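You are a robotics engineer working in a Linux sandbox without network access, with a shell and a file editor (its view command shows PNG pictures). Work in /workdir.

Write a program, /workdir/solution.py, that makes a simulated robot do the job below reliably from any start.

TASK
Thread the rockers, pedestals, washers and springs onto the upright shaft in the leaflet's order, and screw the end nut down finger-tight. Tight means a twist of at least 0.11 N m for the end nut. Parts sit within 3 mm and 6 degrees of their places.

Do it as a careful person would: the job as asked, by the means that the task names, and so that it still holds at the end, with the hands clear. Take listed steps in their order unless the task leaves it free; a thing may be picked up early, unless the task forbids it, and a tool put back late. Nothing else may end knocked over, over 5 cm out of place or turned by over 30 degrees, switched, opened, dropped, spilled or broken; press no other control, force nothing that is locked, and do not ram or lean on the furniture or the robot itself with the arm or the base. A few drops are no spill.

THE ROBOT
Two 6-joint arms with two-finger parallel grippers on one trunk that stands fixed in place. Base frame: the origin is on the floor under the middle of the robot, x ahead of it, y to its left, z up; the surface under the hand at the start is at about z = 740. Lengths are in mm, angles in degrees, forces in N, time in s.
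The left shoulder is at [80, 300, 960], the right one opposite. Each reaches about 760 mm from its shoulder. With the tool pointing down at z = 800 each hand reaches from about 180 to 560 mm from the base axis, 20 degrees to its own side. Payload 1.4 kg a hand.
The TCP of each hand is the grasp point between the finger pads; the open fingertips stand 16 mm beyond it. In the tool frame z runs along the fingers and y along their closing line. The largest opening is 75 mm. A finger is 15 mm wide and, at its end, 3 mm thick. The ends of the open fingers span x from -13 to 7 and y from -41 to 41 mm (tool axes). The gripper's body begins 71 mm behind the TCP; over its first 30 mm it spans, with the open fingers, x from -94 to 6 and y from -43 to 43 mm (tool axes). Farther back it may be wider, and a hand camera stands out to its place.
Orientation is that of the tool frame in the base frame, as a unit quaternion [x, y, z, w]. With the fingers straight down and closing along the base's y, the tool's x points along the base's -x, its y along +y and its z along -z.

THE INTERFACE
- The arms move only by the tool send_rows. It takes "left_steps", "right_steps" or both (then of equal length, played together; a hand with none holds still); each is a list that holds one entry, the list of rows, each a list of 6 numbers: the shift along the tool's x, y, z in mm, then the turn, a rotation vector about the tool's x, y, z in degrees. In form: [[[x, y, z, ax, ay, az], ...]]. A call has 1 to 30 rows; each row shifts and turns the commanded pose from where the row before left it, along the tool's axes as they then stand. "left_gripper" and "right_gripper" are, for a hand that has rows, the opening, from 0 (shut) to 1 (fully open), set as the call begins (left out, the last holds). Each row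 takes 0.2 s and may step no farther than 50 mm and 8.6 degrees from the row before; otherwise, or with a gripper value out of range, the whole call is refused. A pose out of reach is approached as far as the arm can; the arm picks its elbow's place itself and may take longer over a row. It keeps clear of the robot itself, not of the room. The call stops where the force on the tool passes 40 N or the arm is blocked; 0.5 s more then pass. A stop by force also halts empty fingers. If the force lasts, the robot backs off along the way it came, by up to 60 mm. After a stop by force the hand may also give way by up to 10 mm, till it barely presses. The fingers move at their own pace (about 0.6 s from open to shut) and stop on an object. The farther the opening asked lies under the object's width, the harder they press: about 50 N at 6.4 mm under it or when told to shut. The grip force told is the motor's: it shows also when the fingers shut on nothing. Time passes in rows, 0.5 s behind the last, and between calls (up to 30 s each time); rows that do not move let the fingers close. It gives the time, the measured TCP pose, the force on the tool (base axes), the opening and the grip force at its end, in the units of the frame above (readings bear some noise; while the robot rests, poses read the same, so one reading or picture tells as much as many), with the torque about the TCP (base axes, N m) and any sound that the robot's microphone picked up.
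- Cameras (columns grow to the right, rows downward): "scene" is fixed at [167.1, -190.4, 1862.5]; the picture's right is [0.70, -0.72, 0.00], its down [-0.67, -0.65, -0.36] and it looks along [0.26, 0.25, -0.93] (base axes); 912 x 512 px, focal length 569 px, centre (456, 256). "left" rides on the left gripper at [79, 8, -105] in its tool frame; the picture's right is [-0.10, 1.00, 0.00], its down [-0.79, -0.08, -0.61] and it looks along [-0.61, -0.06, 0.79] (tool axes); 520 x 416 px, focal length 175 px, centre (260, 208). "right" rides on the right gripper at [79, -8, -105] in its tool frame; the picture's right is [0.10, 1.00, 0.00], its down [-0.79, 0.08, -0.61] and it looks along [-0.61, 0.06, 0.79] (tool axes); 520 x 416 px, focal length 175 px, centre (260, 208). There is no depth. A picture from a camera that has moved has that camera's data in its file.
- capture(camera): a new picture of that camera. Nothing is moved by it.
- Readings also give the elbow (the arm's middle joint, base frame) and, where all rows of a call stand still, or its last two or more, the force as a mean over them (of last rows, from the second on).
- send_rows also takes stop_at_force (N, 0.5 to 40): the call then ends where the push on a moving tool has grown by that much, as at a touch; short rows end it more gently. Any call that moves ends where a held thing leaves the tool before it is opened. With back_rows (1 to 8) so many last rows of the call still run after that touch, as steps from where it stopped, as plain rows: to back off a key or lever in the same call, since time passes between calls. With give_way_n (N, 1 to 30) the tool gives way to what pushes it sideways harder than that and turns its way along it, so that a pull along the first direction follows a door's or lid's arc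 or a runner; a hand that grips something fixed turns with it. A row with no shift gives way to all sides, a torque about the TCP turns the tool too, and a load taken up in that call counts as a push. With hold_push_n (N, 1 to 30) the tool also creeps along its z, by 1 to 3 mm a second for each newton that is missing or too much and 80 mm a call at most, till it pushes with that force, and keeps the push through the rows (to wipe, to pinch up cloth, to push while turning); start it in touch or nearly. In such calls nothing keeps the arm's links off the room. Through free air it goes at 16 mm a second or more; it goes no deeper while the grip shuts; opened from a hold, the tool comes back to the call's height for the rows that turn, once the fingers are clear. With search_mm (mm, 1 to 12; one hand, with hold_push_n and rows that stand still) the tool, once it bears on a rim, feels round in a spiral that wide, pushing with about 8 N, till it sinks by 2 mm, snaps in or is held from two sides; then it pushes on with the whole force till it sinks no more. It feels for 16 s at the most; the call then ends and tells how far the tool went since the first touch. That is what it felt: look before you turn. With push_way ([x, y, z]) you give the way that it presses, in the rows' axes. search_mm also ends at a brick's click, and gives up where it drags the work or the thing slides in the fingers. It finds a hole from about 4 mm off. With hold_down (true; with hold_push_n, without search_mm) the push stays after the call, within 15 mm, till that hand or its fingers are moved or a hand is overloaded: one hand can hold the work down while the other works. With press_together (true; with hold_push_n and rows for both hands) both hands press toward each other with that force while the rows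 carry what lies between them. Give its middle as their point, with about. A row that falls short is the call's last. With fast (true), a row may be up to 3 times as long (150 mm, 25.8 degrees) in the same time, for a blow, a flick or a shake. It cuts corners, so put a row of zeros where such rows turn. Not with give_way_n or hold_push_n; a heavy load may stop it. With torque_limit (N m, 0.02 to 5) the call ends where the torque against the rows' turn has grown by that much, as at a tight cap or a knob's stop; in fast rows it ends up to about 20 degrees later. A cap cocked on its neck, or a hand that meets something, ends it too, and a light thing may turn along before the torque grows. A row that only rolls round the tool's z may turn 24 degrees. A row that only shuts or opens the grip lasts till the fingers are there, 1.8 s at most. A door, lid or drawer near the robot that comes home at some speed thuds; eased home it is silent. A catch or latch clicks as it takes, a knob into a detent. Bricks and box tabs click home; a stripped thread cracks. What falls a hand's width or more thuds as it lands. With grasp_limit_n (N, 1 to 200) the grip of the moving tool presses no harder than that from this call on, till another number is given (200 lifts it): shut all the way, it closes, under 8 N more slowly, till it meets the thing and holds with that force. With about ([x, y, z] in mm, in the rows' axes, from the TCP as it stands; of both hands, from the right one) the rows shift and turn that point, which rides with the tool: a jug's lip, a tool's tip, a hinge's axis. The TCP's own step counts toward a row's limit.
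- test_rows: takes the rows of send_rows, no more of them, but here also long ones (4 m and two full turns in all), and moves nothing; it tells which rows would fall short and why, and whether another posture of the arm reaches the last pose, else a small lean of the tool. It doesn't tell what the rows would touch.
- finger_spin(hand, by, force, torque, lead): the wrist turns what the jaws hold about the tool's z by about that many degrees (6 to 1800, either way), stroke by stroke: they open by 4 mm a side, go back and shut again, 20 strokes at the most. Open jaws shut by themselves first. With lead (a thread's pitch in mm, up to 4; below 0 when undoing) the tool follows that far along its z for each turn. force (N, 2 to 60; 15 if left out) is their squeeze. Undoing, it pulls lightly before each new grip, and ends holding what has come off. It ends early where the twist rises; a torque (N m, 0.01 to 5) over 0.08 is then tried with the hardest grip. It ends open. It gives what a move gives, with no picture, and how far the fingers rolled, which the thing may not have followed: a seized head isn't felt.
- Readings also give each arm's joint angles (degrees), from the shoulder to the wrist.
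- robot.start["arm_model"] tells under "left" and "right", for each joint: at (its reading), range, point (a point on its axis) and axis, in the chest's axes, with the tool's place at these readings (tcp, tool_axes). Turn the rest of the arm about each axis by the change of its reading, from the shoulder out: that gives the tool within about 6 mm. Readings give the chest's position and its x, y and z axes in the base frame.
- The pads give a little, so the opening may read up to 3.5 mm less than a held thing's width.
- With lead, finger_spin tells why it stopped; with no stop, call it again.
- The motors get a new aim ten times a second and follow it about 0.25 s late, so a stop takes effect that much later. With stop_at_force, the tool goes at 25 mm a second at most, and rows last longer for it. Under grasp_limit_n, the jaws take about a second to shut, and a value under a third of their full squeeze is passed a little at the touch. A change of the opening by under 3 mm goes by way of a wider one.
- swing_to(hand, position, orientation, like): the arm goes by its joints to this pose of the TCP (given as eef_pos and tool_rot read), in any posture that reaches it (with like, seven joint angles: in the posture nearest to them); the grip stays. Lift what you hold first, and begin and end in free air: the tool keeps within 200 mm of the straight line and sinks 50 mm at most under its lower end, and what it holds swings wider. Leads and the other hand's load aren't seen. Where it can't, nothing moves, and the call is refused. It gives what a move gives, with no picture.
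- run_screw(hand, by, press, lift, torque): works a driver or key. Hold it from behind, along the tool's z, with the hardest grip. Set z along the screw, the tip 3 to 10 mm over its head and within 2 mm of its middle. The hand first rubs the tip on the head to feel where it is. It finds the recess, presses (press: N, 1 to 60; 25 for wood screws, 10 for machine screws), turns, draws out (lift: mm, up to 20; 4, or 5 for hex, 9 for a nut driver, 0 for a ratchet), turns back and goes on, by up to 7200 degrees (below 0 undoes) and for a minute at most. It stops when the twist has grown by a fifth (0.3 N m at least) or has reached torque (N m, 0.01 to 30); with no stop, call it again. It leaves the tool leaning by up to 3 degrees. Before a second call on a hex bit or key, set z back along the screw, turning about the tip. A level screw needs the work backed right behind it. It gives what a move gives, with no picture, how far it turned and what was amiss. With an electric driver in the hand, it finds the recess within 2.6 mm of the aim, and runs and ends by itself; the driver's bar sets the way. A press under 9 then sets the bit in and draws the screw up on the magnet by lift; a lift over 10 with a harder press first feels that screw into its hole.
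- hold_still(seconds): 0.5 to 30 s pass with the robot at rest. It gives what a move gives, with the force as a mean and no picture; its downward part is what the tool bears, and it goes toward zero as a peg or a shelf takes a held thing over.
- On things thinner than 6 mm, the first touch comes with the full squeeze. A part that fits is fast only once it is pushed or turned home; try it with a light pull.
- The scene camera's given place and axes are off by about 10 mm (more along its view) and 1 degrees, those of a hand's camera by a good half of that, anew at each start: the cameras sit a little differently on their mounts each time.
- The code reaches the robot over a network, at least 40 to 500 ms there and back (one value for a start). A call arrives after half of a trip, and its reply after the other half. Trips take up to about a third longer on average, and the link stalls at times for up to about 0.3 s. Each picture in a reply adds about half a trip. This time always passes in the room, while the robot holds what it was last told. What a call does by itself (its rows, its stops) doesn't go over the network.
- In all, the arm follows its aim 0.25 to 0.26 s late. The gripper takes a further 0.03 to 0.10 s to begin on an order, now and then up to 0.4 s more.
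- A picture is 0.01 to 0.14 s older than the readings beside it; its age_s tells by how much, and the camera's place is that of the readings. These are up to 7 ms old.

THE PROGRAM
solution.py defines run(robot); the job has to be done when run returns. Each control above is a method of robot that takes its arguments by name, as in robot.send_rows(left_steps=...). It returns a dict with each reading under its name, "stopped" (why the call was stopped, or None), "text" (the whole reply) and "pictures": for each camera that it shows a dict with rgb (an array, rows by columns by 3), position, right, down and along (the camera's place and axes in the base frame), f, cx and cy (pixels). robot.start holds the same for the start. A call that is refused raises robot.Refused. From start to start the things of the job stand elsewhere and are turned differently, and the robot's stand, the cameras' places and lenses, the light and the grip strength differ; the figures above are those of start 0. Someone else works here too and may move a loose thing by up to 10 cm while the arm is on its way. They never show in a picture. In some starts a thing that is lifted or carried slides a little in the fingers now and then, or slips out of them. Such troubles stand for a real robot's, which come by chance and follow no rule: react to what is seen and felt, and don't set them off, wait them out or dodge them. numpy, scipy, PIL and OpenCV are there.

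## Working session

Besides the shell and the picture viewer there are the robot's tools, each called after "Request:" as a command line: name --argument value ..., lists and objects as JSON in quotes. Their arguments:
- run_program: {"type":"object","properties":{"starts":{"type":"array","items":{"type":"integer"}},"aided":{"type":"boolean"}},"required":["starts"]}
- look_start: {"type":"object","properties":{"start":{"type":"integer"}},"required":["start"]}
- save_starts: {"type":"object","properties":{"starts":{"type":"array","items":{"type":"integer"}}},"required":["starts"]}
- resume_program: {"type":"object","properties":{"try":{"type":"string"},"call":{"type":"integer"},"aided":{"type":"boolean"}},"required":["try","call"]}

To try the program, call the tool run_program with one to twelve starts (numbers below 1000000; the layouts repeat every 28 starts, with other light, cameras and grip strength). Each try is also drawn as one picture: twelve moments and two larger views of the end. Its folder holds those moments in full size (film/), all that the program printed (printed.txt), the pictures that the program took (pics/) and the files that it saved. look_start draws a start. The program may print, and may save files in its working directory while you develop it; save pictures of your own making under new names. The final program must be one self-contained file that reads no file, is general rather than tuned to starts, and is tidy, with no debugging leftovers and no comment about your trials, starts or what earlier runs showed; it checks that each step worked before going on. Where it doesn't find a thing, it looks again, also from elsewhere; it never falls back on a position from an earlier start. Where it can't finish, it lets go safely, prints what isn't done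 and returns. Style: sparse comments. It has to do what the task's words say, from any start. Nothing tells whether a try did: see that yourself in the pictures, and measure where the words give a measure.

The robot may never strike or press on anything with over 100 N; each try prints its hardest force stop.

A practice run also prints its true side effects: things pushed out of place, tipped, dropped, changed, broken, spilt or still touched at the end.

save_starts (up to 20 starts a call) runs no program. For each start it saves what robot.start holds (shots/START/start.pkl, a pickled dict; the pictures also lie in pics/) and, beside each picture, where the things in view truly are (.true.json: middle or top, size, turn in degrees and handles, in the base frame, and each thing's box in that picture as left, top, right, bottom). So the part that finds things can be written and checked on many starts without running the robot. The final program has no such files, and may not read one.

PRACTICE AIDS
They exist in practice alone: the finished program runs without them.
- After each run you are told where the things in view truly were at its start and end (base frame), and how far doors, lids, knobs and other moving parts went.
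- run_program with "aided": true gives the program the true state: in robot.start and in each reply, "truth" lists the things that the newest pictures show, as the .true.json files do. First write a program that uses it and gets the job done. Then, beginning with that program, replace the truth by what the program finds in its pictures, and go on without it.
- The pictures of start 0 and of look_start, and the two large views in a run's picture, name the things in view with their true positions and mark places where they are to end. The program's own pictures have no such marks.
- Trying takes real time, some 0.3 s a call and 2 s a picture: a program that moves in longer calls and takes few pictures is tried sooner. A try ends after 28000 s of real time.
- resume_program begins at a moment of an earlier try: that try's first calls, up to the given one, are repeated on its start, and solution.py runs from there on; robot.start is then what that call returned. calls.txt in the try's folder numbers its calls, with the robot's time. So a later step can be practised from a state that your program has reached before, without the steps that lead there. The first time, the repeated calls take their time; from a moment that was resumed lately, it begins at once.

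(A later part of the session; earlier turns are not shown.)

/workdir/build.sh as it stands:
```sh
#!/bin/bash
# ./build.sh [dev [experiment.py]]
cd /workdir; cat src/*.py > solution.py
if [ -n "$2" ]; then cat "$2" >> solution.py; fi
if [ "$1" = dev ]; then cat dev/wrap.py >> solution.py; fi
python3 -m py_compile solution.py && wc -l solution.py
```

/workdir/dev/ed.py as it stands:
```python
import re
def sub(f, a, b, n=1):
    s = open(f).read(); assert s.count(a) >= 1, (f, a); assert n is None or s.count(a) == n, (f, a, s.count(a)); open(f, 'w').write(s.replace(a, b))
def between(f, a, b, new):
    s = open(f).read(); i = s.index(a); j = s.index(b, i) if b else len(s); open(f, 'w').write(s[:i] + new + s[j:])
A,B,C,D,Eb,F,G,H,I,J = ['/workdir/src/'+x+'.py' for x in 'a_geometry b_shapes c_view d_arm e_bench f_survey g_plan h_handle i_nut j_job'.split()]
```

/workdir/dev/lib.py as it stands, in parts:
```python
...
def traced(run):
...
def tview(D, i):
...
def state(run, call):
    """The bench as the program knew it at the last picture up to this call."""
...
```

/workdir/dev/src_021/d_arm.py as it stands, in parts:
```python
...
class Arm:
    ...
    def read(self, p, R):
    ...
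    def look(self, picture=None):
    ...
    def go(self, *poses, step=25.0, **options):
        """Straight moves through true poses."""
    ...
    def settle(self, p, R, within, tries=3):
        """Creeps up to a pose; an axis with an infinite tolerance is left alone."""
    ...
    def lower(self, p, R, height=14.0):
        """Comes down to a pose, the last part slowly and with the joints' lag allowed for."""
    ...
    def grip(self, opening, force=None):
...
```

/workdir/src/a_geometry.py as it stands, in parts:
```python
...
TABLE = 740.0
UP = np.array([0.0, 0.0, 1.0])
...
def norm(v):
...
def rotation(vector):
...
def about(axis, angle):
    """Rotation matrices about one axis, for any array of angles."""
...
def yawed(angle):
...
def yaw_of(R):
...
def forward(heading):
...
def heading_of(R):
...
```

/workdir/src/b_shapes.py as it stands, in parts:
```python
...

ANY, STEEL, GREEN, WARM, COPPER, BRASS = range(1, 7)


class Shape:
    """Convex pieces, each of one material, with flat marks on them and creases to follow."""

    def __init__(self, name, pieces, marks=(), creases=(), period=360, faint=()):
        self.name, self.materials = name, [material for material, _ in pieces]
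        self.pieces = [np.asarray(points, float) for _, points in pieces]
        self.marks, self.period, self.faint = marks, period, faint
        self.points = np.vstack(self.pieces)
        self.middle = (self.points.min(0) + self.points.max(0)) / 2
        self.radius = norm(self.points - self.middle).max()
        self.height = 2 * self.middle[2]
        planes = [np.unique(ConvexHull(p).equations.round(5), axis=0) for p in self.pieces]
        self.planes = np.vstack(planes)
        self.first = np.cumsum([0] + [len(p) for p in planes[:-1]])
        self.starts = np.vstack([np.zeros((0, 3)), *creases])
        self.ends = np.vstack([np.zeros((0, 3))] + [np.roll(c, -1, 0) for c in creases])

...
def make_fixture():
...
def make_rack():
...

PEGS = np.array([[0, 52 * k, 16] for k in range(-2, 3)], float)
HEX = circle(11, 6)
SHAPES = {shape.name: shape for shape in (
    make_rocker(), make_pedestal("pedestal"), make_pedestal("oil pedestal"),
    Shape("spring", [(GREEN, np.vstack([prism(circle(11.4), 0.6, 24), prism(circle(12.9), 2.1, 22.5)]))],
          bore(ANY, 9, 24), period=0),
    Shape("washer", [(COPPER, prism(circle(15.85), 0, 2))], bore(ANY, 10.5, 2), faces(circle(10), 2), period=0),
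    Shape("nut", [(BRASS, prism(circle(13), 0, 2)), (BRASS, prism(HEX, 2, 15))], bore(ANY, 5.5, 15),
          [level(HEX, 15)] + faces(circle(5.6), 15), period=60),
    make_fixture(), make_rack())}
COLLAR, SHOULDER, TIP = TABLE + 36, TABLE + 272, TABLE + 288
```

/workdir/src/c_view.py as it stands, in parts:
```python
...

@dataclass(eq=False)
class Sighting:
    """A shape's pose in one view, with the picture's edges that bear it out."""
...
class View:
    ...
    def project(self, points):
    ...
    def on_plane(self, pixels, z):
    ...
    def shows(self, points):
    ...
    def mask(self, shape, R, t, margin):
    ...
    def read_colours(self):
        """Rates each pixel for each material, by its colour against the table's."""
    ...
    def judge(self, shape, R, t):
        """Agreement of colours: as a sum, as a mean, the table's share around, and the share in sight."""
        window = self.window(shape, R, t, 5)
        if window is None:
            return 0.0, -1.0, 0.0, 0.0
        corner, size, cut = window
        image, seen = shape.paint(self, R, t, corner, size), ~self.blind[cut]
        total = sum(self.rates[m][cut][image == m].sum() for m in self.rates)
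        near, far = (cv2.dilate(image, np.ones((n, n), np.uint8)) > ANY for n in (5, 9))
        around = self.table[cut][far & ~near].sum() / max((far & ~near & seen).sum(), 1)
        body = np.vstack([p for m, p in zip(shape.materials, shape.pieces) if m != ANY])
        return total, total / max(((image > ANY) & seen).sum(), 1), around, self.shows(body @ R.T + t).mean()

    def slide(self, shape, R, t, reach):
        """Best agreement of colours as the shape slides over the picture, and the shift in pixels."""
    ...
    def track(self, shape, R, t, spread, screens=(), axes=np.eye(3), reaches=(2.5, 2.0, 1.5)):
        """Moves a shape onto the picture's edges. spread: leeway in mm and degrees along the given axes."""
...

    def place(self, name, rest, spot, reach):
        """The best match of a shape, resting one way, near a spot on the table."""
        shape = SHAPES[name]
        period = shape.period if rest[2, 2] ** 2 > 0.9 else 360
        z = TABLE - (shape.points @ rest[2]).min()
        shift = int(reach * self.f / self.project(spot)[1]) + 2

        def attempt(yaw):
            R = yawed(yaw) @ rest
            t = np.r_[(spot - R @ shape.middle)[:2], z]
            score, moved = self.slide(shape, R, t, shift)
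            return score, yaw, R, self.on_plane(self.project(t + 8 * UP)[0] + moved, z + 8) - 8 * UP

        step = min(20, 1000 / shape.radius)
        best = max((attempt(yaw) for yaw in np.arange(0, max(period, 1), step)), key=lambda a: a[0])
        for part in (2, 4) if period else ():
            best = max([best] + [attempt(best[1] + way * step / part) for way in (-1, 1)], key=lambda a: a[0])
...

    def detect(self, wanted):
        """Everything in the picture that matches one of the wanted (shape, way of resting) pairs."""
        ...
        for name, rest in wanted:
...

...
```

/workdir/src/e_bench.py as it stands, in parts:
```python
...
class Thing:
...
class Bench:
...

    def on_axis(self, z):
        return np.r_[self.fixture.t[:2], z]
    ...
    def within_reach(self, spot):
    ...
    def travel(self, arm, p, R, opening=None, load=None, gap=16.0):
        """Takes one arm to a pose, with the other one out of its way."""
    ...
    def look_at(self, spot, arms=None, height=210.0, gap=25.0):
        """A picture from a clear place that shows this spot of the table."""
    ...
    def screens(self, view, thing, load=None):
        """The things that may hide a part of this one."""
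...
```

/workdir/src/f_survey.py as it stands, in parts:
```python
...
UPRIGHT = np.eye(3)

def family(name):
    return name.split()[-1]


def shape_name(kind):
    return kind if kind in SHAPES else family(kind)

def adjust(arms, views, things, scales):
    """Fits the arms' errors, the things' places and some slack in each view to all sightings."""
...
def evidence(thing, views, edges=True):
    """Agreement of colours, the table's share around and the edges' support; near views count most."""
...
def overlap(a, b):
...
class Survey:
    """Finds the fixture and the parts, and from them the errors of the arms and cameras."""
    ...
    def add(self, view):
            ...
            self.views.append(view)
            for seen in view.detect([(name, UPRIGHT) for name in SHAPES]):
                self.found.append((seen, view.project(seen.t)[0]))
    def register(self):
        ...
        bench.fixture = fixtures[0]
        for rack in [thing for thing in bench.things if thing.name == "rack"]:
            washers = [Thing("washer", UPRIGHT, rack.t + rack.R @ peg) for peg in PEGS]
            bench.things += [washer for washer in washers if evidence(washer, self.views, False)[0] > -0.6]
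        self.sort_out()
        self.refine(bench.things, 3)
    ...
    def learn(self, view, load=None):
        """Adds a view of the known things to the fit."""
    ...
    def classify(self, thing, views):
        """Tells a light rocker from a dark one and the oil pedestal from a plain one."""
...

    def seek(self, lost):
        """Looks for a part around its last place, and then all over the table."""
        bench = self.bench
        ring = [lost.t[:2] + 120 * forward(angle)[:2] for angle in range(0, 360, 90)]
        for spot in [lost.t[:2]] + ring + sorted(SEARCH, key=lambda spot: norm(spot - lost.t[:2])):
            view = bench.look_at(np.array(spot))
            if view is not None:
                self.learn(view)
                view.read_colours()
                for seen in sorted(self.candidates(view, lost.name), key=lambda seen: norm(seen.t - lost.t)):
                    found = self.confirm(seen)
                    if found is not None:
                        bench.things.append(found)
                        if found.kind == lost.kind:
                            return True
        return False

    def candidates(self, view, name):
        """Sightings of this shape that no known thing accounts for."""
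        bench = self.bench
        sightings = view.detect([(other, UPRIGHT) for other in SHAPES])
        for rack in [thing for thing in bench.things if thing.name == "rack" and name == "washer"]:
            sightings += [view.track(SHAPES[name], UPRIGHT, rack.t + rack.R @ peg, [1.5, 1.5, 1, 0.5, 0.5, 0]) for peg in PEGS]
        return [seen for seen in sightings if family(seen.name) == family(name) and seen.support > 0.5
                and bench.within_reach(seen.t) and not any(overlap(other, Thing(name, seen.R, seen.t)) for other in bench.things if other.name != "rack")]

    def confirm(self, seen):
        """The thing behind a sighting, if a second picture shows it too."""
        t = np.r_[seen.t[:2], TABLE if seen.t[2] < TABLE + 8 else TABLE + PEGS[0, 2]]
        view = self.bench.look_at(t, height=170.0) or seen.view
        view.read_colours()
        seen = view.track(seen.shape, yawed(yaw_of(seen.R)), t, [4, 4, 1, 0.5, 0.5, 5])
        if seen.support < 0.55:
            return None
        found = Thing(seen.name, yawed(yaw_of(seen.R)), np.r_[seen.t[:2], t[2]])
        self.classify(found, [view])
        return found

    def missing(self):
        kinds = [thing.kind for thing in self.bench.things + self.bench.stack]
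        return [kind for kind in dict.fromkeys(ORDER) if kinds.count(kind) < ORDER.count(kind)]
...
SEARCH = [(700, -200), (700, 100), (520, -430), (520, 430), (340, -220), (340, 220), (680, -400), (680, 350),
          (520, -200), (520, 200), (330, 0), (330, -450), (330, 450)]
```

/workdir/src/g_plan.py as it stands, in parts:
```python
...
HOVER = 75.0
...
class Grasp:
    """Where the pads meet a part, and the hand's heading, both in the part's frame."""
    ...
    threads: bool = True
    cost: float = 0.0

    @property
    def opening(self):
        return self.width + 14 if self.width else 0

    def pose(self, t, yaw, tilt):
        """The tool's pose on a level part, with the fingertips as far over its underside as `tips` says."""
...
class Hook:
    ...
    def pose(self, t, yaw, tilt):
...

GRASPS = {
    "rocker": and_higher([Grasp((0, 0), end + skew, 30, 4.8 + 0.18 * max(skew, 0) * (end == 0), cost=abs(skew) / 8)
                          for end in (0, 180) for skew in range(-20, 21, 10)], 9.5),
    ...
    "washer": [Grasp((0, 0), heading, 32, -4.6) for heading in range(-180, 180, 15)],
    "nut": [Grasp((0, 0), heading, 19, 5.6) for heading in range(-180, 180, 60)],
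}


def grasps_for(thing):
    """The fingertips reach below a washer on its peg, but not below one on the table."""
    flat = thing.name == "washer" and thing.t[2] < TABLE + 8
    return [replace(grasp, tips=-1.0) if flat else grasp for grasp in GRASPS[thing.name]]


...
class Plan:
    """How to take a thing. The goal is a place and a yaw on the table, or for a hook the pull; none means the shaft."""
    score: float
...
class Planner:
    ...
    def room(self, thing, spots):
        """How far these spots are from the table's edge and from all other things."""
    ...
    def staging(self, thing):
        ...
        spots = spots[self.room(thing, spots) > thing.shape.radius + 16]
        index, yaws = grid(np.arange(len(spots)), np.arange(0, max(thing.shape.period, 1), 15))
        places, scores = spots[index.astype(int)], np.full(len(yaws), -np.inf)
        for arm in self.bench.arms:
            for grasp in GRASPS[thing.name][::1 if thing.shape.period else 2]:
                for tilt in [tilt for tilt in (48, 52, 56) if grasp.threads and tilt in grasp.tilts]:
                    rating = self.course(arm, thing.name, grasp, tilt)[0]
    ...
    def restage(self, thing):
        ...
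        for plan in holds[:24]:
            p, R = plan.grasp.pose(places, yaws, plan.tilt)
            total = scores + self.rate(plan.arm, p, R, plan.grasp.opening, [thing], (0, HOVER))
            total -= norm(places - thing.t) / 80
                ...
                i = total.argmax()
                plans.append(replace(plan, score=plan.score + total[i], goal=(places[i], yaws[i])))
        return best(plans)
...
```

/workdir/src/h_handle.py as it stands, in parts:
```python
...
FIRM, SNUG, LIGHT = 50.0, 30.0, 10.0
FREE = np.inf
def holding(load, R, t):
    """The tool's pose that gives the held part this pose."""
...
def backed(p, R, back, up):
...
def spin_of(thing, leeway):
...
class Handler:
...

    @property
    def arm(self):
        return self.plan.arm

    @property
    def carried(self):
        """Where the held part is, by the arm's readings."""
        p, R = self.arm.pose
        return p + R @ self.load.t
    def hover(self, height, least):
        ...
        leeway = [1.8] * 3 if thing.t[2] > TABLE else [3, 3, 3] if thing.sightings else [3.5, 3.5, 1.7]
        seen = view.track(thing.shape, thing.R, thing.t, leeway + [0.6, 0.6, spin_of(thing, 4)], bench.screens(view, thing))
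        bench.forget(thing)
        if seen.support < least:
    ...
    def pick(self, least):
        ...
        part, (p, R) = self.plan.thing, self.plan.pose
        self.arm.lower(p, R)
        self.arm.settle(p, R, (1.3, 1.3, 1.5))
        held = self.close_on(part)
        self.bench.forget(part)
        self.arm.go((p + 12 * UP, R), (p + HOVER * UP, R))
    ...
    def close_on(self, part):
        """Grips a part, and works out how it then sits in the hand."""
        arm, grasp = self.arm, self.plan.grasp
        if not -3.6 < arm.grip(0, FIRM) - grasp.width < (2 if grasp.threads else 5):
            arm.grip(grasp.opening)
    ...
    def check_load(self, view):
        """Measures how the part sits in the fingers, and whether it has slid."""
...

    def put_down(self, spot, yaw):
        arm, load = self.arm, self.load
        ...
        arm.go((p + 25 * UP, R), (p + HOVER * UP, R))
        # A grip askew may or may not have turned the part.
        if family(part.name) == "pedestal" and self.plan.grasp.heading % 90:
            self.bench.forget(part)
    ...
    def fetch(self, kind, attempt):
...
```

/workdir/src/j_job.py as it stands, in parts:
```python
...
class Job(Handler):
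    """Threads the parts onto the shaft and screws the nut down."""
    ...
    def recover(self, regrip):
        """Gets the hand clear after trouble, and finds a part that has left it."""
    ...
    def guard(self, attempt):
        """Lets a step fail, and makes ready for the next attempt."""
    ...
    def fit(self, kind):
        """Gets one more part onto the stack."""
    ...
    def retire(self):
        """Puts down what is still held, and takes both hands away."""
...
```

```bash
cd /workdir; export OMP_NUM_THREADS=1; cat > /tmp/e2.py <<'EOF'
exec(open('/workdir/dev/ed.py').read())
# shapes
sub(B, '''PEGS = np.array(''', '''def tipped(name, shape, R, period):
    """A part as it lies after a fall; leaning the hand about its y axis tips it back."""
    points = shape.points @ R.T
    shift = -np.r_[(R @ shape.middle)[:2], points[:, 2].min()]
    return Shape(name, [(material, piece @ R.T + shift) for material, piece in zip(shape.materials, shape.pieces)],
                 creases=[crease @ R.T + shift for crease in shape.creases], period=period)


PEGS = np.array(''')
sub(B, 'self.marks, self.period, self.faint = marks, period, faint', 'self.marks, self.creases, self.period, self.faint = marks, creases, period, faint')
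sub(B, '''    make_fixture(), make_rack())}
''', '''    make_fixture(), make_rack())}
STANDING = list(SHAPES)
FALLEN = {f"{how} {name}": tipped(f"{how} {name}", SHAPES[name], about([0, 1, 0], angle) @ yawed(90), period)
          for how, name, angle, period in [("fallen", "spring", 90, 180), ("fallen", "washer", 24, 360),
                                           ("fallen", "nut", 105, 360), ("upturned", "nut", 180, 60),
                                           ("fallen", "pedestal", 90, 180), ("fallen", "oil pedestal", 90, 180)]}
SHAPES.update(FALLEN)
''')
sub(B, '''ANY, STEEL, GREEN, WARM, COPPER, BRASS = range(1, 7)

''', '''ANY, STEEL, GREEN, WARM, COPPER, BRASS = range(1, 7)


def family(name):
    return name.split()[-1]

''')
sub(F, '''def family(name):
    return name.split()[-1]


''', '')
# views
between(C, '    def place(self, name, rest, spot, reach):', '        step = min(20, 1000', '''    def place(self, shape, spot, reach):
        """The best match of a shape near a spot on the table."""
        shift = int(reach * self.f / self.project(spot)[1]) + 2

        def attempt(yaw):
            R = yawed(yaw)
            t = np.r_[(spot - R @ shape.middle)[:2], TABLE + 8]
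            score, moved = self.slide(shape, R, t - 8 * UP, shift)
            return score, yaw, R, self.on_plane(self.project(t)[0] + moved, t[2]) - 8 * UP

''')
sub(C, 'np.arange(0, max(period, 1), step)), key', 'np.arange(0, max(shape.period, 1), step)), key')
sub(C, 'for part in (2, 4) if period else ():', 'for part in (2, 4) if shape.period else ():')
between(C, '    def detect(self, wanted):', None, '''    def detect(self, names):
        """Everything in the picture that matches one of these shapes."""
        found, taken = [], np.zeros_like(self.blind)
        seeds = {seed: self.seeds(*seed) for seed in set(SEEDS.values())}
        for shape in map(SHAPES.get, names):
            for spot in seeds[SEEDS[family(shape.name)]]:
                score, R, t = self.place(shape, spot, 0.55 * min(shape.radius, 130))
                if score > 8:
                    _, mean, around, share = self.judge(shape, R, t)
                    if mean > 0.35 and around > 0.55 and share > 0.65:
                        found.append((score, shape, R, t))
        sightings = []
        for _, shape, R, t in sorted(found, key=lambda f: -f[0]):
            cover = self.mask(shape, R, t, 0)
            if taken[cover].mean() < 0.35:
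                leeway = 3 + shape.radius / 20
                seen = self.track(shape, R, t, [leeway, leeway, 1, 1, 1, 8])
                if seen.support > 0.3:
                    taken |= cover
                    sightings.append(seen)
        return sightings


SEEDS = {"fixture": ((STEEL,), 36), "rack": ((WARM,), 22), "rocker": ((STEEL, COPPER), 12),
         "pedestal": ((STEEL, COPPER), 12), "spring": ((GREEN,), 9), "washer": ((COPPER,), 11), "nut": ((BRASS,), 8)}
''')
sub(F, 'view.detect([(name, UPRIGHT) for name in SHAPES])', 'view.detect(STANDING)')
sub(F, 'view.detect([(other, UPRIGHT) for other in SHAPES])', 'view.detect(STANDING + [other for other in FALLEN if family(other) == family(name)])')
EOF
python3 /tmp/e2.py; cat > /tmp/fl.py <<'EOF'
exec(open('/workdir/dev/lib.py').read())
for n, s in FALLEN.items(): print(n, s.points.min(0), s.points.max(0))
ims = []
for run in ('023_start10', '023_start12'):
    D = traced(run)
    for i, V in D['views'].items():
        if i < 50 or V['width'] < 70: continue
        T = D['log'][i - 1][2].get('truth') or []; v = None
        for x in T:
            c = np.array(x['centre'])
            if x['name'] in ('spacer spring', 'end nut') and norm(c - V['eye']) < 290:
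                if v is None: v = tview(D, i); v.read_colours()
                if not v.shows(c): continue
                fam = family(x['name']); res = []
                for name in [fam] + [o for o in FALLEN if family(o) == fam]:
                    sh = SHAPES[name]; best_ = None
                    for yaw in np.arange(0, max(sh.period, 1), 20):
                        s = v.track(sh, yawed(yaw), np.r_[c[:2], TABLE], [2, 2, 1, .5, .5, 8 * bool(sh.period)])
                        if best_ is None or s.support > best_.support: best_ = s
                    j = v.judge(sh, best_.R, best_.t); res.append('%s s%.2f sum%.0f m%.2f a%.2f' % (name[:3], best_.support, *j[:3]))
                print(run[-2:], i, fam, 'tilt', x['tilt'], 'd%.0f' % norm(c - v.eye), res)
EOF
python3 /tmp/fl.py
```

```text
fallen spring [-11.7 -12.9   0. ] [11.7 12.9 25.8]
fallen washer [-14.9 -15.8   0. ] [14.9 15.8 14.7]
fallen nut [-10.6 -13.    0. ] [ 9.7 13.  25.6]
upturned nut [-13. -13.   0.] [13. 13. 15.]
fallen pedestal [-11. -27.   0.] [11. 27. 47.]
fallen oil pedestal [-11. -27.   0.] [11. 27. 67.]
10 60 spring tilt 0 d234 ['spr s0.97 sum392 m0.99 a0.80', 'fal s0.84 sum570 m0.93 a1.00']
10 71 spring tilt 0 d283 ['spr s0.96 sum172 m0.97 a0.88', 'fal s0.96 sum234 m0.97 a1.00']
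10 71 nut tilt 0 d226 ['nut s0.82 sum558 m0.95 a0.89', 'fal s0.58 sum558 m0.79 a0.92', 'upt s0.50 sum632 m0.84 a1.00']
10 82 spring tilt 0 d257 ['spr s0.97 sum254 m1.00 a0.87', 'fal s0.91 sum351 m0.97 a1.00']
10 94 nut tilt 0 d224 ['nut s0.86 sum572 m0.95 a0.91', 'fal s0.59 sum608 m0.79 a1.00', 'upt s0.56 sum625 m0.81 a1.00']
10 105 spring tilt 0 d207 ['spr s0.86 sum594 m0.96 a0.70', 'fal s0.64 sum492 m0.43 a0.69']
10 105 nut tilt 0 d282 ['nut s0.92 sum112 m0.82 a0.99', 'fal s0.82 sum110 m0.73 a1.00', 'upt s0.70 sum98 m0.72 a0.94']
10 121 spring tilt 90 d203 ['spr s0.36 sum301 m0.70 a0.65', 'fal s0.88 sum769 m0.87 a1.00']
10 132 spring tilt 90 d207 ['spr s0.48 sum341 m0.79 a0.66', 'fal s0.84 sum785 m0.91 a1.00']
10 132 spring tilt 90 d264 ['spr s0.86 sum238 m0.97 a0.90', 'fal s0.96 sum341 m0.99 a1.00']
10 143 nut tilt 0 d219 ['nut s0.81 sum311 m0.91 a0.94', 'fal s0.66 sum296 m0.73 a0.97', 'upt s0.52 sum3 m0.01 a0.70']
10 145 nut tilt 0 d220 ['nut s0.82 sum304 m0.90 a0.94', 'fal s0.68 sum325 m0.77 a1.00', 'upt s0.54 sum238 m0.56 a0.92']
10 158 nut tilt 0 d214 ['nut s0.85 sum429 m0.95 a0.95', 'fal s0.62 sum410 m0.75 a0.97', 'upt s0.53 sum460 m0.75 a1.00']
10 160 nut tilt 0 d220 ['nut s0.80 sum304 m0.91 a0.95', 'fal s0.64 sum314 m0.75 a1.00', 'upt s0.57 sum320 m0.74 a1.00']
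10 198 spring tilt 90 d237 ['spr s0.70 sum173 m0.62 a0.61', 'fal s0.96 sum387 m0.97 a0.81']
10 233 spring tilt 90 d247 ['spr s0.49 sum357 m0.44 a0.74', 'fal s0.85 sum831 m0.80 a1.00']
12 117 spring tilt 0 d242 ['spr s0.98 sum295 m1.00 a0.82', 'fal s0.92 sum437 m1.00 a1.00']
12 117 spring tilt 180 d239 ['spr s0.97 sum374 m1.00 a0.81', 'fal s0.83 sum525 m0.96 a0.97']
12 129 spring tilt 0 d199 ['spr s0.98 sum431 m0.99 a0.97', 'fal s0.54 sum166 m0.18 a0.95']
12 129 spring tilt 180 d252 ['spr s0.97 sum850 m1.00 a0.76', 'fal s0.85 sum1160 m0.94 a1.00']
12 163 nut tilt 104 d206 ['nut s0.49 sum736 m0.81 a0.77', 'fal s0.75 sum972 m0.85 a1.00', 'upt s0.54 sum925 m0.78 a1.00']
12 165 nut tilt 104 d275 ['nut s0.39 sum58 m0.30 a1.00', 'fal s0.83 sum117 m0.74 a1.00', 'upt s0.52 sum66 m0.29 a1.00']
12 171 nut tilt 104 d270 ['nut s0.49 sum107 m0.54 a0.99', 'fal s0.76 sum160 m0.82 a1.00', 'upt s0.41 sum145 m0.62 a1.00']
12 181 nut tilt 104 d226 ['nut s0.40 sum414 m0.59 a0.80', 'fal s0.68 sum706 m0.90 a1.00', 'upt s0.55 sum682 m0.85 a1.00']
12 183 nut tilt 104 d217 ['nut s0.51 sum315 m0.91 a0.52', 'fal s0.90 sum624 m0.95 a1.00', 'upt s0.50 sum587 m0.87 a1.00']
12 193 spring tilt 180 d251 ['spr s0.81 sum525 m1.00 a0.70', 'fal s0.79 sum750 m1.00 a0.89']
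12 196 spring tilt 0 d289 ['spr s0.90 sum746 m0.99 a0.89', 'fal s0.83 sum670 m0.79 a0.85']
12 198 spring tilt 0 d282 ['spr s0.92 sum204 m0.96 a0.94', 'fal s0.92 sum263 m0.88 a1.00']
12 200 spring tilt 180 d221 ['spr s0.98 sum380 m0.99 a0.83', 'fal s0.82 sum509 m0.82 a1.00']
```

```bash
cd /workdir; export OMP_NUM_THREADS=1; cat > /tmp/e3.py <<'EOF'
exec(open('/workdir/dev/ed.py').read())
sub(C, 'near, far = (cv2.dilate(image, np.ones((n, n), np.uint8)) > ANY for n in (5, 9))',
       'near, far = (cv2.dilate(image, np.ones((n, n), np.uint8)) > least for n, least in ((5, 0), (9, ANY)))')
sub(Eb, '''    def on_axis(self, z):''', '''    @property
    def pegs(self):
        return [rack.t + rack.R @ peg for rack in self.things if rack.name == "rack" for peg in PEGS]

    def on_axis(self, z):''')
sub(Eb, '''    @property
    def middle(self):
        return self.t + self.R @ self.shape.middle
''', '''    @property
    def middle(self):
        return self.t + self.R @ self.shape.middle

    @property
    def fallen(self):
        return self.name in FALLEN
''')
sub(F, '''        for rack in [thing for thing in bench.things if thing.name == "rack"]:
            washers = [Thing("washer", UPRIGHT, rack.t + rack.R @ peg) for peg in PEGS]
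            bench.things += [washer for washer in washers if evidence(washer, self.views, False)[0] > -0.6]
''', '''        washers = [Thing("washer", UPRIGHT, peg) for peg in bench.pegs]
        bench.things += [washer for washer in washers if evidence(washer, self.views, False)[0] > -0.6]
''')
sub(F, '''def adjust(arms,''', '''def ways_of_lying(kind):
    return [shape_name(kind)] + [name for name in FALLEN if name.split(maxsplit=1)[1] == shape_name(kind)]


def adjust(arms,''')
between(F, '    def seek(self, lost):', '    def missing(self):', '''    def seek(self, lost):
        """Looks for a part around its last place, and then all over the table; true once it is found."""
        bench = self.bench
        ring = [lost.t[:2] + 120 * forward(angle)[:2] for angle in range(0, 360, 90)]
        for spot in [lost.t[:2]] + ring + sorted(SEARCH, key=lambda spot: norm(spot - lost.t[:2])):
            view = bench.look_at(np.array(spot))
            if view is None:
                continue
            self.learn(view)
            for guess in sorted(self.candidates(view, lost.kind), key=lambda guess: norm(guess.t - lost.t)):
                found = self.confirm(guess, lost.kind, view) if self.unknown(guess) else None
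                if found is not None:
                    bench.things.append(found)
                    if found.kind == lost.kind:
                        return True
        return False

    def unknown(self, thing):
        bench = self.bench
        return bench.within_reach(thing.t) and not any(
            overlap(other, thing) for other in bench.things if other.name != "rack" or family(thing.name) != "washer")

    def candidates(self, view, kind):
        """What in the picture may be a part of this kind, however it lies."""
        view.read_colours()
        sightings = view.detect(STANDING + ways_of_lying(kind)[1:])
        if kind == "washer":
            sightings += [self.likeliest(view, Thing(kind, UPRIGHT, peg), kind) for peg in self.bench.pegs]
        return [Thing(seen.name, yawed(yaw_of(seen.R)), seen.t) for seen in sightings
                if family(seen.name) == family(kind) and seen.support > 0.45]

    def likeliest(self, view, guess, kind):
        """The best of the ways in which a part may lie about here."""
        pegs = [peg for peg in self.bench.pegs if kind == "washer" and norm((peg - guess.t)[:2]) < 20]
        tries = []
        for name in dict.fromkeys([guess.name] + ways_of_lying(kind)):
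            shape, lean = SHAPES[name], 6 if name == "fallen washer" else 0.5
            for R in yawed(np.arange(0, max(shape.period, 1), 24)) @ guess.R:
                t = np.r_[(guess.middle - R @ shape.middle)[:2], TABLE]
                if pegs:
                    t = pegs[0] + R @ [9, 0, -7.5] * (name in FALLEN)
                tries.append(view.track(shape, R, t, [3.5, 3.5, 1, lean, lean, 8 * bool(shape.period)]))
        return max(tries, key=lambda seen: seen.support - 0.04 * (seen.name in FALLEN))

    def confirm(self, guess, kind, view):
        """The part behind a guess, if a closer picture shows it too."""
        view = self.bench.look_at(guess.t, height=165.0) or view
        view.read_colours()
        seen = self.likeliest(view, guess, kind)
        z = TABLE + (seen.t[2] > TABLE + 4) * (PEGS[0, 2] - 7.5 * (seen.name in FALLEN))
        found = Thing(seen.name, yawed(yaw_of(seen.R)), np.r_[seen.t[:2], z], kind=kind)
        print("  confirm", seen.name, "s%.2f" % seen.support, seen.t)
        if not found.fallen:
            self.classify(found, [view])
        return found if seen.support > (0.65 if found.fallen or kind == "washer" else 0.55) else None

''')

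# grasps
sub(G, '''    cost: float = 0.0

    @property
    def opening''', '''    cost: float = 0.0
    tumble: float = 0.0

    @property
    def opening''')
sub(G, '''GRASPS = {
''', '''def tumbling(width, tips, ahead=(0, 180), behind=(0, 180)):
    """Holds that tip a fallen part back as the hand leans ahead or comes upright, and some that only move it."""
    return [Grasp((0, 0), heading, width, tips, (tilt,), False, cost, tumble)
            for headings, tilt, tumble, cost in ((ahead, -12, 68, 0), (ahead, 0, 56, 4), (behind, 52, -64, 2))
            for heading in headings] + [
        Grasp((0, 0), heading, width, tips, threads=False, cost=16) for heading in range(0, 360, 30 if width < 30 else 180)]


GRASPS = {
''')
sub(G, '''    "nut": [Grasp((0, 0), heading, 19, 5.6) for heading in range(-180, 180, 60)],
''', '''    "nut": [Grasp((0, 0), heading, 19, 5.6) for heading in range(-180, 180, 60)],
    "fallen spring": tumbling(26, 7),
    "fallen nut": tumbling(24.5, 7, [0], [180]),
    "upturned nut": tumbling(26, 7, range(0, 360, 60), range(0, 360, 60)),
    "fallen pedestal": tumbling(32, 20),
    "fallen oil pedestal": tumbling(32, 20),
    "fallen washer": [Grasp((0, 0), end + skew, 32, 1.5, threads=False, cost=abs(skew) / 5)
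                      for end in (0, 180) for skew in range(-60, 61, 20)],
''')
between(G, 'def grasps_for(thing):', '@dataclass\nclass Plan:', '''def lies_flat(thing):
    return thing.name == "washer" and thing.t[2] < TABLE + 8


def grasps_for(thing):
    """The fingertips reach below a washer on its peg, but not below one on the table."""
    return [replace(grasp, tips=2.0, tilts=grasp.tilts[:-1]) if lies_flat(thing) else grasp for grasp in GRASPS[thing.name]]


''')
sub(G, '''        places, scores = spots[index.astype(int)], np.full(len(yaws), -np.inf)
''', '''        places, scores = spots[index.astype(int)], np.full(len(yaws), -np.inf)
        if thing.fallen:
            return places, yaws, np.minimum(self.room(thing, places) - 70, 0) / 5 - norm(places[:, :2] - [420, 0]) / 40
''')
sub(G, 'np.arange(0, max(thing.shape.period, 1), 15))', 'np.arange(0, 360 if thing.fallen else max(thing.shape.period, 1), 15))')
sub(G, '''            p, R = plan.grasp.pose(places, yaws, plan.tilt)
''', '''            tumble = plan.grasp.tumble
            p, R = plan.grasp.pose(places + 4 * bool(tumble) * UP, yaws, plan.tilt + tumble)
''')
sub(G, 'goal=(places[i], yaws[i])))', 'goal=(places[i], yaws[i], tumble)))')
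sub(G, 'The goal is a place and a yaw on the table, or for a hook the pull; none means the shaft.', 'The goal is a place, yaw and tumble on the table, a hook\'s pull, or none for the shaft.')

# handling
sub(H, '''        seen = view.track(thing.shape, thing.R, thing.t, leeway + [0.6, 0.6, spin_of(thing, 4)], bench.screens(view, thing))
''', '''        lean = [6, 6] if thing.name == "fallen washer" else [0.6, 0.6]
        seen = view.track(thing.shape, thing.R, thing.t, leeway + lean + [spin_of(thing, 4)], bench.screens(view, thing))
''')
sub(H, '''        held = self.close_on(part)
''', '''        if lies_flat(part):
            self.arm.go((p - 9 * UP, R), step=4)
        held = self.close_on(part)
''')
sub(H, '''        if not -3.6 < arm.grip(0, FIRM) - grasp.width < (2 if grasp.threads else 5):''', '''        narrower, wider = (3.6, 2) if grasp.threads else (6, 5)
        if not -narrower < arm.grip(0, FIRM) - grasp.width < wider:''')
between(H, '    def put_down(self, spot, yaw):', '        arm.lower(p, R)\n        arm.settle(p, R, (FREE, FREE, 1.5), 2)', '''    def put_down(self, spot, yaw, tumble=0.0):
        arm, load = self.arm, self.load
        axes = rotation(-tumble * forward(yaw + self.plan.grasp.heading + 90)) @ yawed(yaw)
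        t = spot - (load.shape.points @ axes[2]).min() * UP
        self.bench.travel(arm, *backed(*holding(load, axes, t), 0, HOVER), load=load)
        self.check_load(arm.look())
        p, R = holding(load, axes, t)
''')
sub(H, '''        # A grip askew may or may not have turned the part.
        if family(part.name) == "pedestal" and self.plan.grasp.heading % 90:''', '''        # A grip askew may or may not have turned the part, and a tipped part drops onto its base.
        if part.fallen or (family(part.name) == "pedestal" and self.plan.grasp.heading % 90):''')
EOF
python3 /tmp/e3.py; ./build.sh dev; cat > /tmp/fl.py <<'EOF'
exec(open('/workdir/dev/lib.py').read())
ims = []
for run in ('023_start10', '023_start12'):
    D, bench = state(run, 55); S = Survey(bench)
    for k, s in D['out']:
        if s.startswith('dropped washer') or s.startswith('dropped spring') or s.startswith('dropped nut'):
            kind = s.split()[1]; v = tview(D, k); t0 = time.time(); C = S.candidates(v, kind); t1 = time.time() - t0
            T = [x for x in D['log'][k - 1][2]['truth'] if family(x['name']) == kind]
            out = []
            for g in C:
                x = min(T, key=lambda x: norm(np.array(x['centre']) - g.middle), default=None); s2 = S.likeliest(v, g, kind)
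                d = x and s2.t + s2.R @ s2.shape.middle - x['centre']
                out.append('%s>%s s%.2f %s' % (g.name[:3], s2.name[:3], s2.support, 't%d %s' % (x['tilt'], d.round()) if x and norm(d) < 14 else 'FALSE %s' % s2.t.round()))
            print(run[-2:], k, kind, len(T), '%.1fs' % t1, ' | '.join(out))
EOF
python3 /tmp/fl.py
```

```text
2242 solution.py
10 60 washer 5 1.9s was>was s0.87 t0 [-1.  0. -0.] | fal>fal s0.83 t0 [-0. -1. -1.] | was>was s0.80 t0 [-1. -1.  0.] | was>was s0.74 t0 [-2. -1. -0.] | was>was s0.77 t0 [-1. -1. -0.]
10 71 washer 5 1.6s was>was s0.87 t0 [-2. -1. -0.] | was>was s0.83 t0 [-2. -1. -0.] | was>was s0.71 t0 [-2. -2. -0.] | was>was s0.81 t0 [-3. -1.  0.] | was>was s0.93 t0 [-3. -2.  1.]
10 82 washer 5 1.9s was>was s0.85 t0 [-2. -0. -0.] | was>was s0.79 t0 [-2. -1. -0.] | fal>fal s0.52 FALSE [ 445. -248.  749.] | was>was s0.93 t0 [-2. -1.  0.] | was>was s0.96 t0 [-3. -1.  0.]
10 94 washer 5 1.6s was>was s0.95 t0 [-1. -2.  1.] | fal>fal s0.89 t31 [-1. -2.  1.]
10 105 washer 5 1.6s was>was s0.98 t180 [-1. -0.  0.] | was>was s0.92 t0 [-1. -1. -0.] | fal>fal s0.52 FALSE [ 447. -251.  748.] | fal>was s0.88 t0 [-2. -2.  0.] | fal>fal s0.89 t31 [-2. -1.  1.]
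10 121 spring 1 1.2s fal>fal s0.88 t90 [-1.  1. -1.]
10 132 spring 2 1.7s fal>fal s0.85 t90 [ 1.  3. -1.] | fal>fal s0.96 t90 [-1.  2.  1.]
10 143 nut 1 1.0s upt>nut s0.81 t0 [-3. -3.  1.]
10 158 nut 1 1.6s upt>nut s0.84 t0 [-3. -2.  0.]
12 58 washer 5 1.4s was>was s0.91 t0 [-1. -0. -0.] | was>was s0.84 t0 [-1. -0. -0.] | was>was s0.83 t0 [-1.  0. -0.] | was>was s0.75 t0 [-0.  0. -0.] | fal>was s0.78 t0 [-1.  0. -0.]
12 69 washer 5 2.0s was>was s0.85 t0 [-0.  2. -0.] | was>was s0.78 t0 [-0.  2. -0.] | fal>fal s0.88 t15 [-0.  1. -1.] | was>was s0.93 t0 [0. 1. 0.] | was>was s0.94 t0 [-0.  2.  0.]
12 80 washer 5 1.6s was>was s0.98 t180 [-1.  0.  0.] | was>was s0.88 t0 [-1.  1. -0.] | was>was s0.74 t0 [-1.  1. -0.] | fal>fal s0.84 t15 [-1.  1. -1.] | fal>fal s0.49 FALSE [ 443. -347.  749.] | was>was s0.88 t0 [-1.  1.  0.]
12 91 washer 5 2.0s was>was s0.94 t180 [ 0. -2.  0.] | was>was s0.93 t0 [-0. -2.  0.] | was>was s0.86 t15 [-0. -2. -0.] | was>was s0.50 FALSE [ 447. -349.  756.] | fal>fal s0.90 t0 [-0. -3. -1.]
12 105 washer 5 1.8s was>was s0.94 t180 [ 0. -2. -0.] | fal>fal s0.91 t30 [-0. -2.  0.] | fal>fal s0.89 t15 [ 0. -2. -1.] | was>was s0.54 FALSE [ 444. -348.  756.] | fal>was s0.84 t0 [ 0. -2.  0.]
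12 117 spring 2 2.1s fal>spr s0.97 t180 [ 1. -0.  1.] | fal>spr s0.98 t0 [0. 0. 1.]
12 129 spring 2 0.8s fal>spr s0.95 t180 [ 1. -0.  1.] | spr>spr s0.98 t0 [-0. -0.  0.]
12 144 nut 0 1.1s upt>nut s0.80 FALSE [ 559. -310.  740.]
12 159 nut 0 1.4s fal>fal s0.62 FALSE [ 548. -311.  740.]
```

```bash
cd /workdir; python3 - <<'EOF'
exec(open('/workdir/dev/ed.py').read())
sub(F, 'and seen.support > 0.45]', 'and seen.support > least_support(kind) - 0.1]')
sub(F, 'seen.support > (0.65 if found.fallen or kind == "washer" else 0.55) else None', 'seen.support > least_support(kind) else None')
sub(F, '''def adjust(arms,''', '''def least_support(kind):
    """An empty peg has edges enough to pass for half a washer."""
    return 0.66 if kind == "washer" else 0.55


def adjust(arms,''')
EOF
cat > dev/exp_drop.py <<'EOF'


def _run(self):
    self.survey.run()
    print("missing", self.survey.missing())
    bench = self.bench
    jobs = [("washer", 35, 0), ("washer", 75, 0), ("spring", 75, 0), ("washer", 75, 25), ("washer", 110, 60), ("spring", 100, 60), ("washer", 50, 10), ("nut", 130, 60), ("nut", 150, 60)]
    for kind, h, move in jobs:
        self.planner.tried = []
        try:
            for attempt in range(6):
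                with self.guard(attempt):
                    if self.load is None: self.fetch(kind, attempt)
            arm = self.arm; p, R = self.plan.pose
            arm.go((p + h * UP, R))
            way = -forward(heading_of(R)) * move
            if move: arm.go((p + (h + 10) * UP + way, R), (p + (h + 20) * UP + 2 * way, R), opening=self.plan.grasp.opening)
            else: arm.grip(self.plan.grasp.opening)
            load, self.load = self.load, None
            arm.go((p + max(h, 80) * UP + 2 * way, R))
            hidden = [t for t in bench.things if t.kind == kind]
            for t in hidden: t.kind = "later"
            print("dropped", kind, h, move, self.survey.seek(replace(load, t=np.r_[p[:2], TABLE])))
            try:
                if kind != "nut": self.fit(kind)
            finally:
                for t in hidden: t.kind = kind
        except self.failures as trouble:
            print("trouble", trouble)
            with suppress(*self.failures): self.recover(True)
    for attempt in range(6):
        with self.guard(attempt):
            if self.load is None: self.fetch("nut", attempt)
    self.retire()
Job.run = _run
EOF
./build.sh dev dev/exp_drop.py
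```

```text
2282 solution.py
```

Request:
run_program --starts '[10,12]' --aided true

```text
start 10: the program ran to its end; ended at 1272 s after 664 calls; force stops 0; side effects: none; picture: runs/024_start10/film.png
truly, at the start (base frame, mm): inlet rocker middle [365.0, 219.0, 749.0], turned -55.0 degrees; plain pedestal middle [637.0, -339.0, 751.0], turned -23.0 degrees; exhaust rocker middle [591.0, 15.0, 749.0], turned 55.0 degrees; thrust washer middle [445.0, -354.0, 757.0], turned -90.0 degrees; spacer spring middle [274.0, 10.0, 752.0], turned 95.0 degrees; thrust washer middle [445.0, -302.0, 757.0], turned -90.0 degrees; inlet rocker middle [270.0, 180.0, 749.0], turned -104.0 degrees; oil-feed pedestal middle [643.0, -211.0, 751.0], turned 165.0 degrees; exhaust rocker middle [352.0, -45.0, 749.0], turned -167.0 degrees; thrust washer middle [445.0, -250.0, 757.0], turned -90.0 degrees; spacer spring middle [374.0, -186.0, 752.0], turned 68.0 degrees; thrust washer middle [445.0, -198.0, 757.0], turned -90.0 degrees; inlet rocker middle [369.0, 120.0, 749.0], turned -43.0 degrees; plain pedestal middle [589.0, -76.0, 751.0], turned -19.0 degrees; exhaust rocker middle [579.0, 242.0, 749.0], turned 98.0 degrees; thrust washer middle [445.0, -146.0, 757.0], turned -90.0 degrees
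truly, at the end (base frame, mm): inlet rocker middle [365.0, 219.0, 749.0], turned -55.0 degrees; plain pedestal middle [637.0, -339.0, 751.0], turned -23.0 degrees; exhaust rocker middle [591.0, 15.0, 749.0], turned 55.0 degrees; thrust washer middle [470.0, 5.0, 808.0], turned 93.0 degrees; spacer spring middle [471.0, 4.0, 793.0], turned 129.0 degrees; thrust washer middle [470.0, 5.0, 780.0], turned -84.0 degrees; oil-feed pedestal middle [643.0, -211.0, 751.0], turned 165.0 degrees; exhaust rocker middle [352.0, -45.0, 749.0], turned -167.0 degrees; spacer spring middle [470.0, 6.0, 822.0], turned 125.0 degrees; thrust washer middle [470.0, 5.0, 835.0], turned -85.0 degrees; inlet rocker middle [369.0, 120.0, 749.0], turned -43.0 degrees; plain pedestal middle [589.0, -76.0, 751.0], turned -19.0 degrees; exhaust rocker middle [579.0, 242.0, 749.0], turned 98.0 degrees; end nut middle [523.0, -340.0, 747.0], turned 21.0 degrees; bronze bush middle [163.0, -760.0, 848.0], slid to 0.0 (shut 0.0, open 24.0); idler pulley middle [163.0, -760.0, 820.0], turned -90.0 degrees
truly, parts that move: bronze bush slides from 0 (shut) to 24 (open) mm: 0 at the start, 0 to 0 on the way, 0 at the end
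calls 664 cpu 215 stack 7 troubles 1

start 12: the program ran to its end; ended at 1416 s after 668 calls; force stops 0; side effects: none; picture: runs/024_start12/film.png
truly, at the start (base frame, mm): inlet rocker middle [374.0, -14.0, 749.0], turned -47.0 degrees; plain pedestal middle [440.0, -503.0, 751.0], turned 34.0 degrees; exhaust rocker middle [342.0, 249.0, 749.0], turned 58.0 degrees; thrust washer middle [445.0, -404.0, 757.0], turned -90.0 degrees; spacer spring middle [487.0, 76.0, 752.0], turned 52.0 degrees; thrust washer middle [445.0, -352.0, 757.0], turned -90.0 degrees; inlet rocker middle [461.0, 274.0, 749.0], turned -103.0 degrees; oil-feed pedestal middle [612.0, -130.0, 751.0], turned 80.0 degrees; exhaust rocker middle [343.0, -134.0, 749.0], turned -33.0 degrees; thrust washer middle [445.0, -300.0, 757.0], turned -90.0 degrees; spacer spring middle [404.0, 77.0, 752.0], turned -113.0 degrees; thrust washer middle [445.0, -248.0, 757.0], turned -90.0 degrees; inlet rocker middle [304.0, 103.0, 749.0], turned 29.0 degrees; plain pedestal middle [571.0, -242.0, 751.0], turned -24.0 degrees; exhaust rocker middle [562.0, 70.0, 749.0], turned -110.0 degrees; thrust washer middle [445.0, -196.0, 757.0], turned -90.0 degrees
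truly, at the end (base frame, mm): inlet rocker middle [374.0, -14.0, 749.0], turned -47.0 degrees; plain pedestal middle [440.0, -503.0, 751.0], turned 34.0 degrees; exhaust rocker middle [342.0, 249.0, 749.0], turned 58.0 degrees; thrust washer middle [470.0, -45.0, 777.0], turned -150.0 degrees; spacer spring middle [471.0, -45.0, 822.0], turned 74.0 degrees; thrust washer middle [470.0, -45.0, 806.0], turned -145.0 degrees; inlet rocker middle [461.0, 274.0, 749.0], turned -103.0 degrees; oil-feed pedestal middle [612.0, -130.0, 751.0], turned 80.0 degrees; exhaust rocker middle [343.0, -134.0, 749.0], turned -33.0 degrees; thrust washer middle [470.0, -45.0, 780.0], turned -9.0 degrees; spacer spring middle [470.0, -45.0, 793.0], turned -95.0 degrees; thrust washer middle [470.0, -45.0, 808.0], turned 28.0 degrees; inlet rocker middle [304.0, 103.0, 749.0], turned 29.0 degrees; plain pedestal middle [571.0, -242.0, 751.0], turned -24.0 degrees; exhaust rocker middle [562.0, 70.0, 749.0], turned -110.0 degrees; thrust washer middle [470.0, -45.0, 835.0], turned -66.0 degrees
calls 668 cpu 228 stack 7 troubles 5
```

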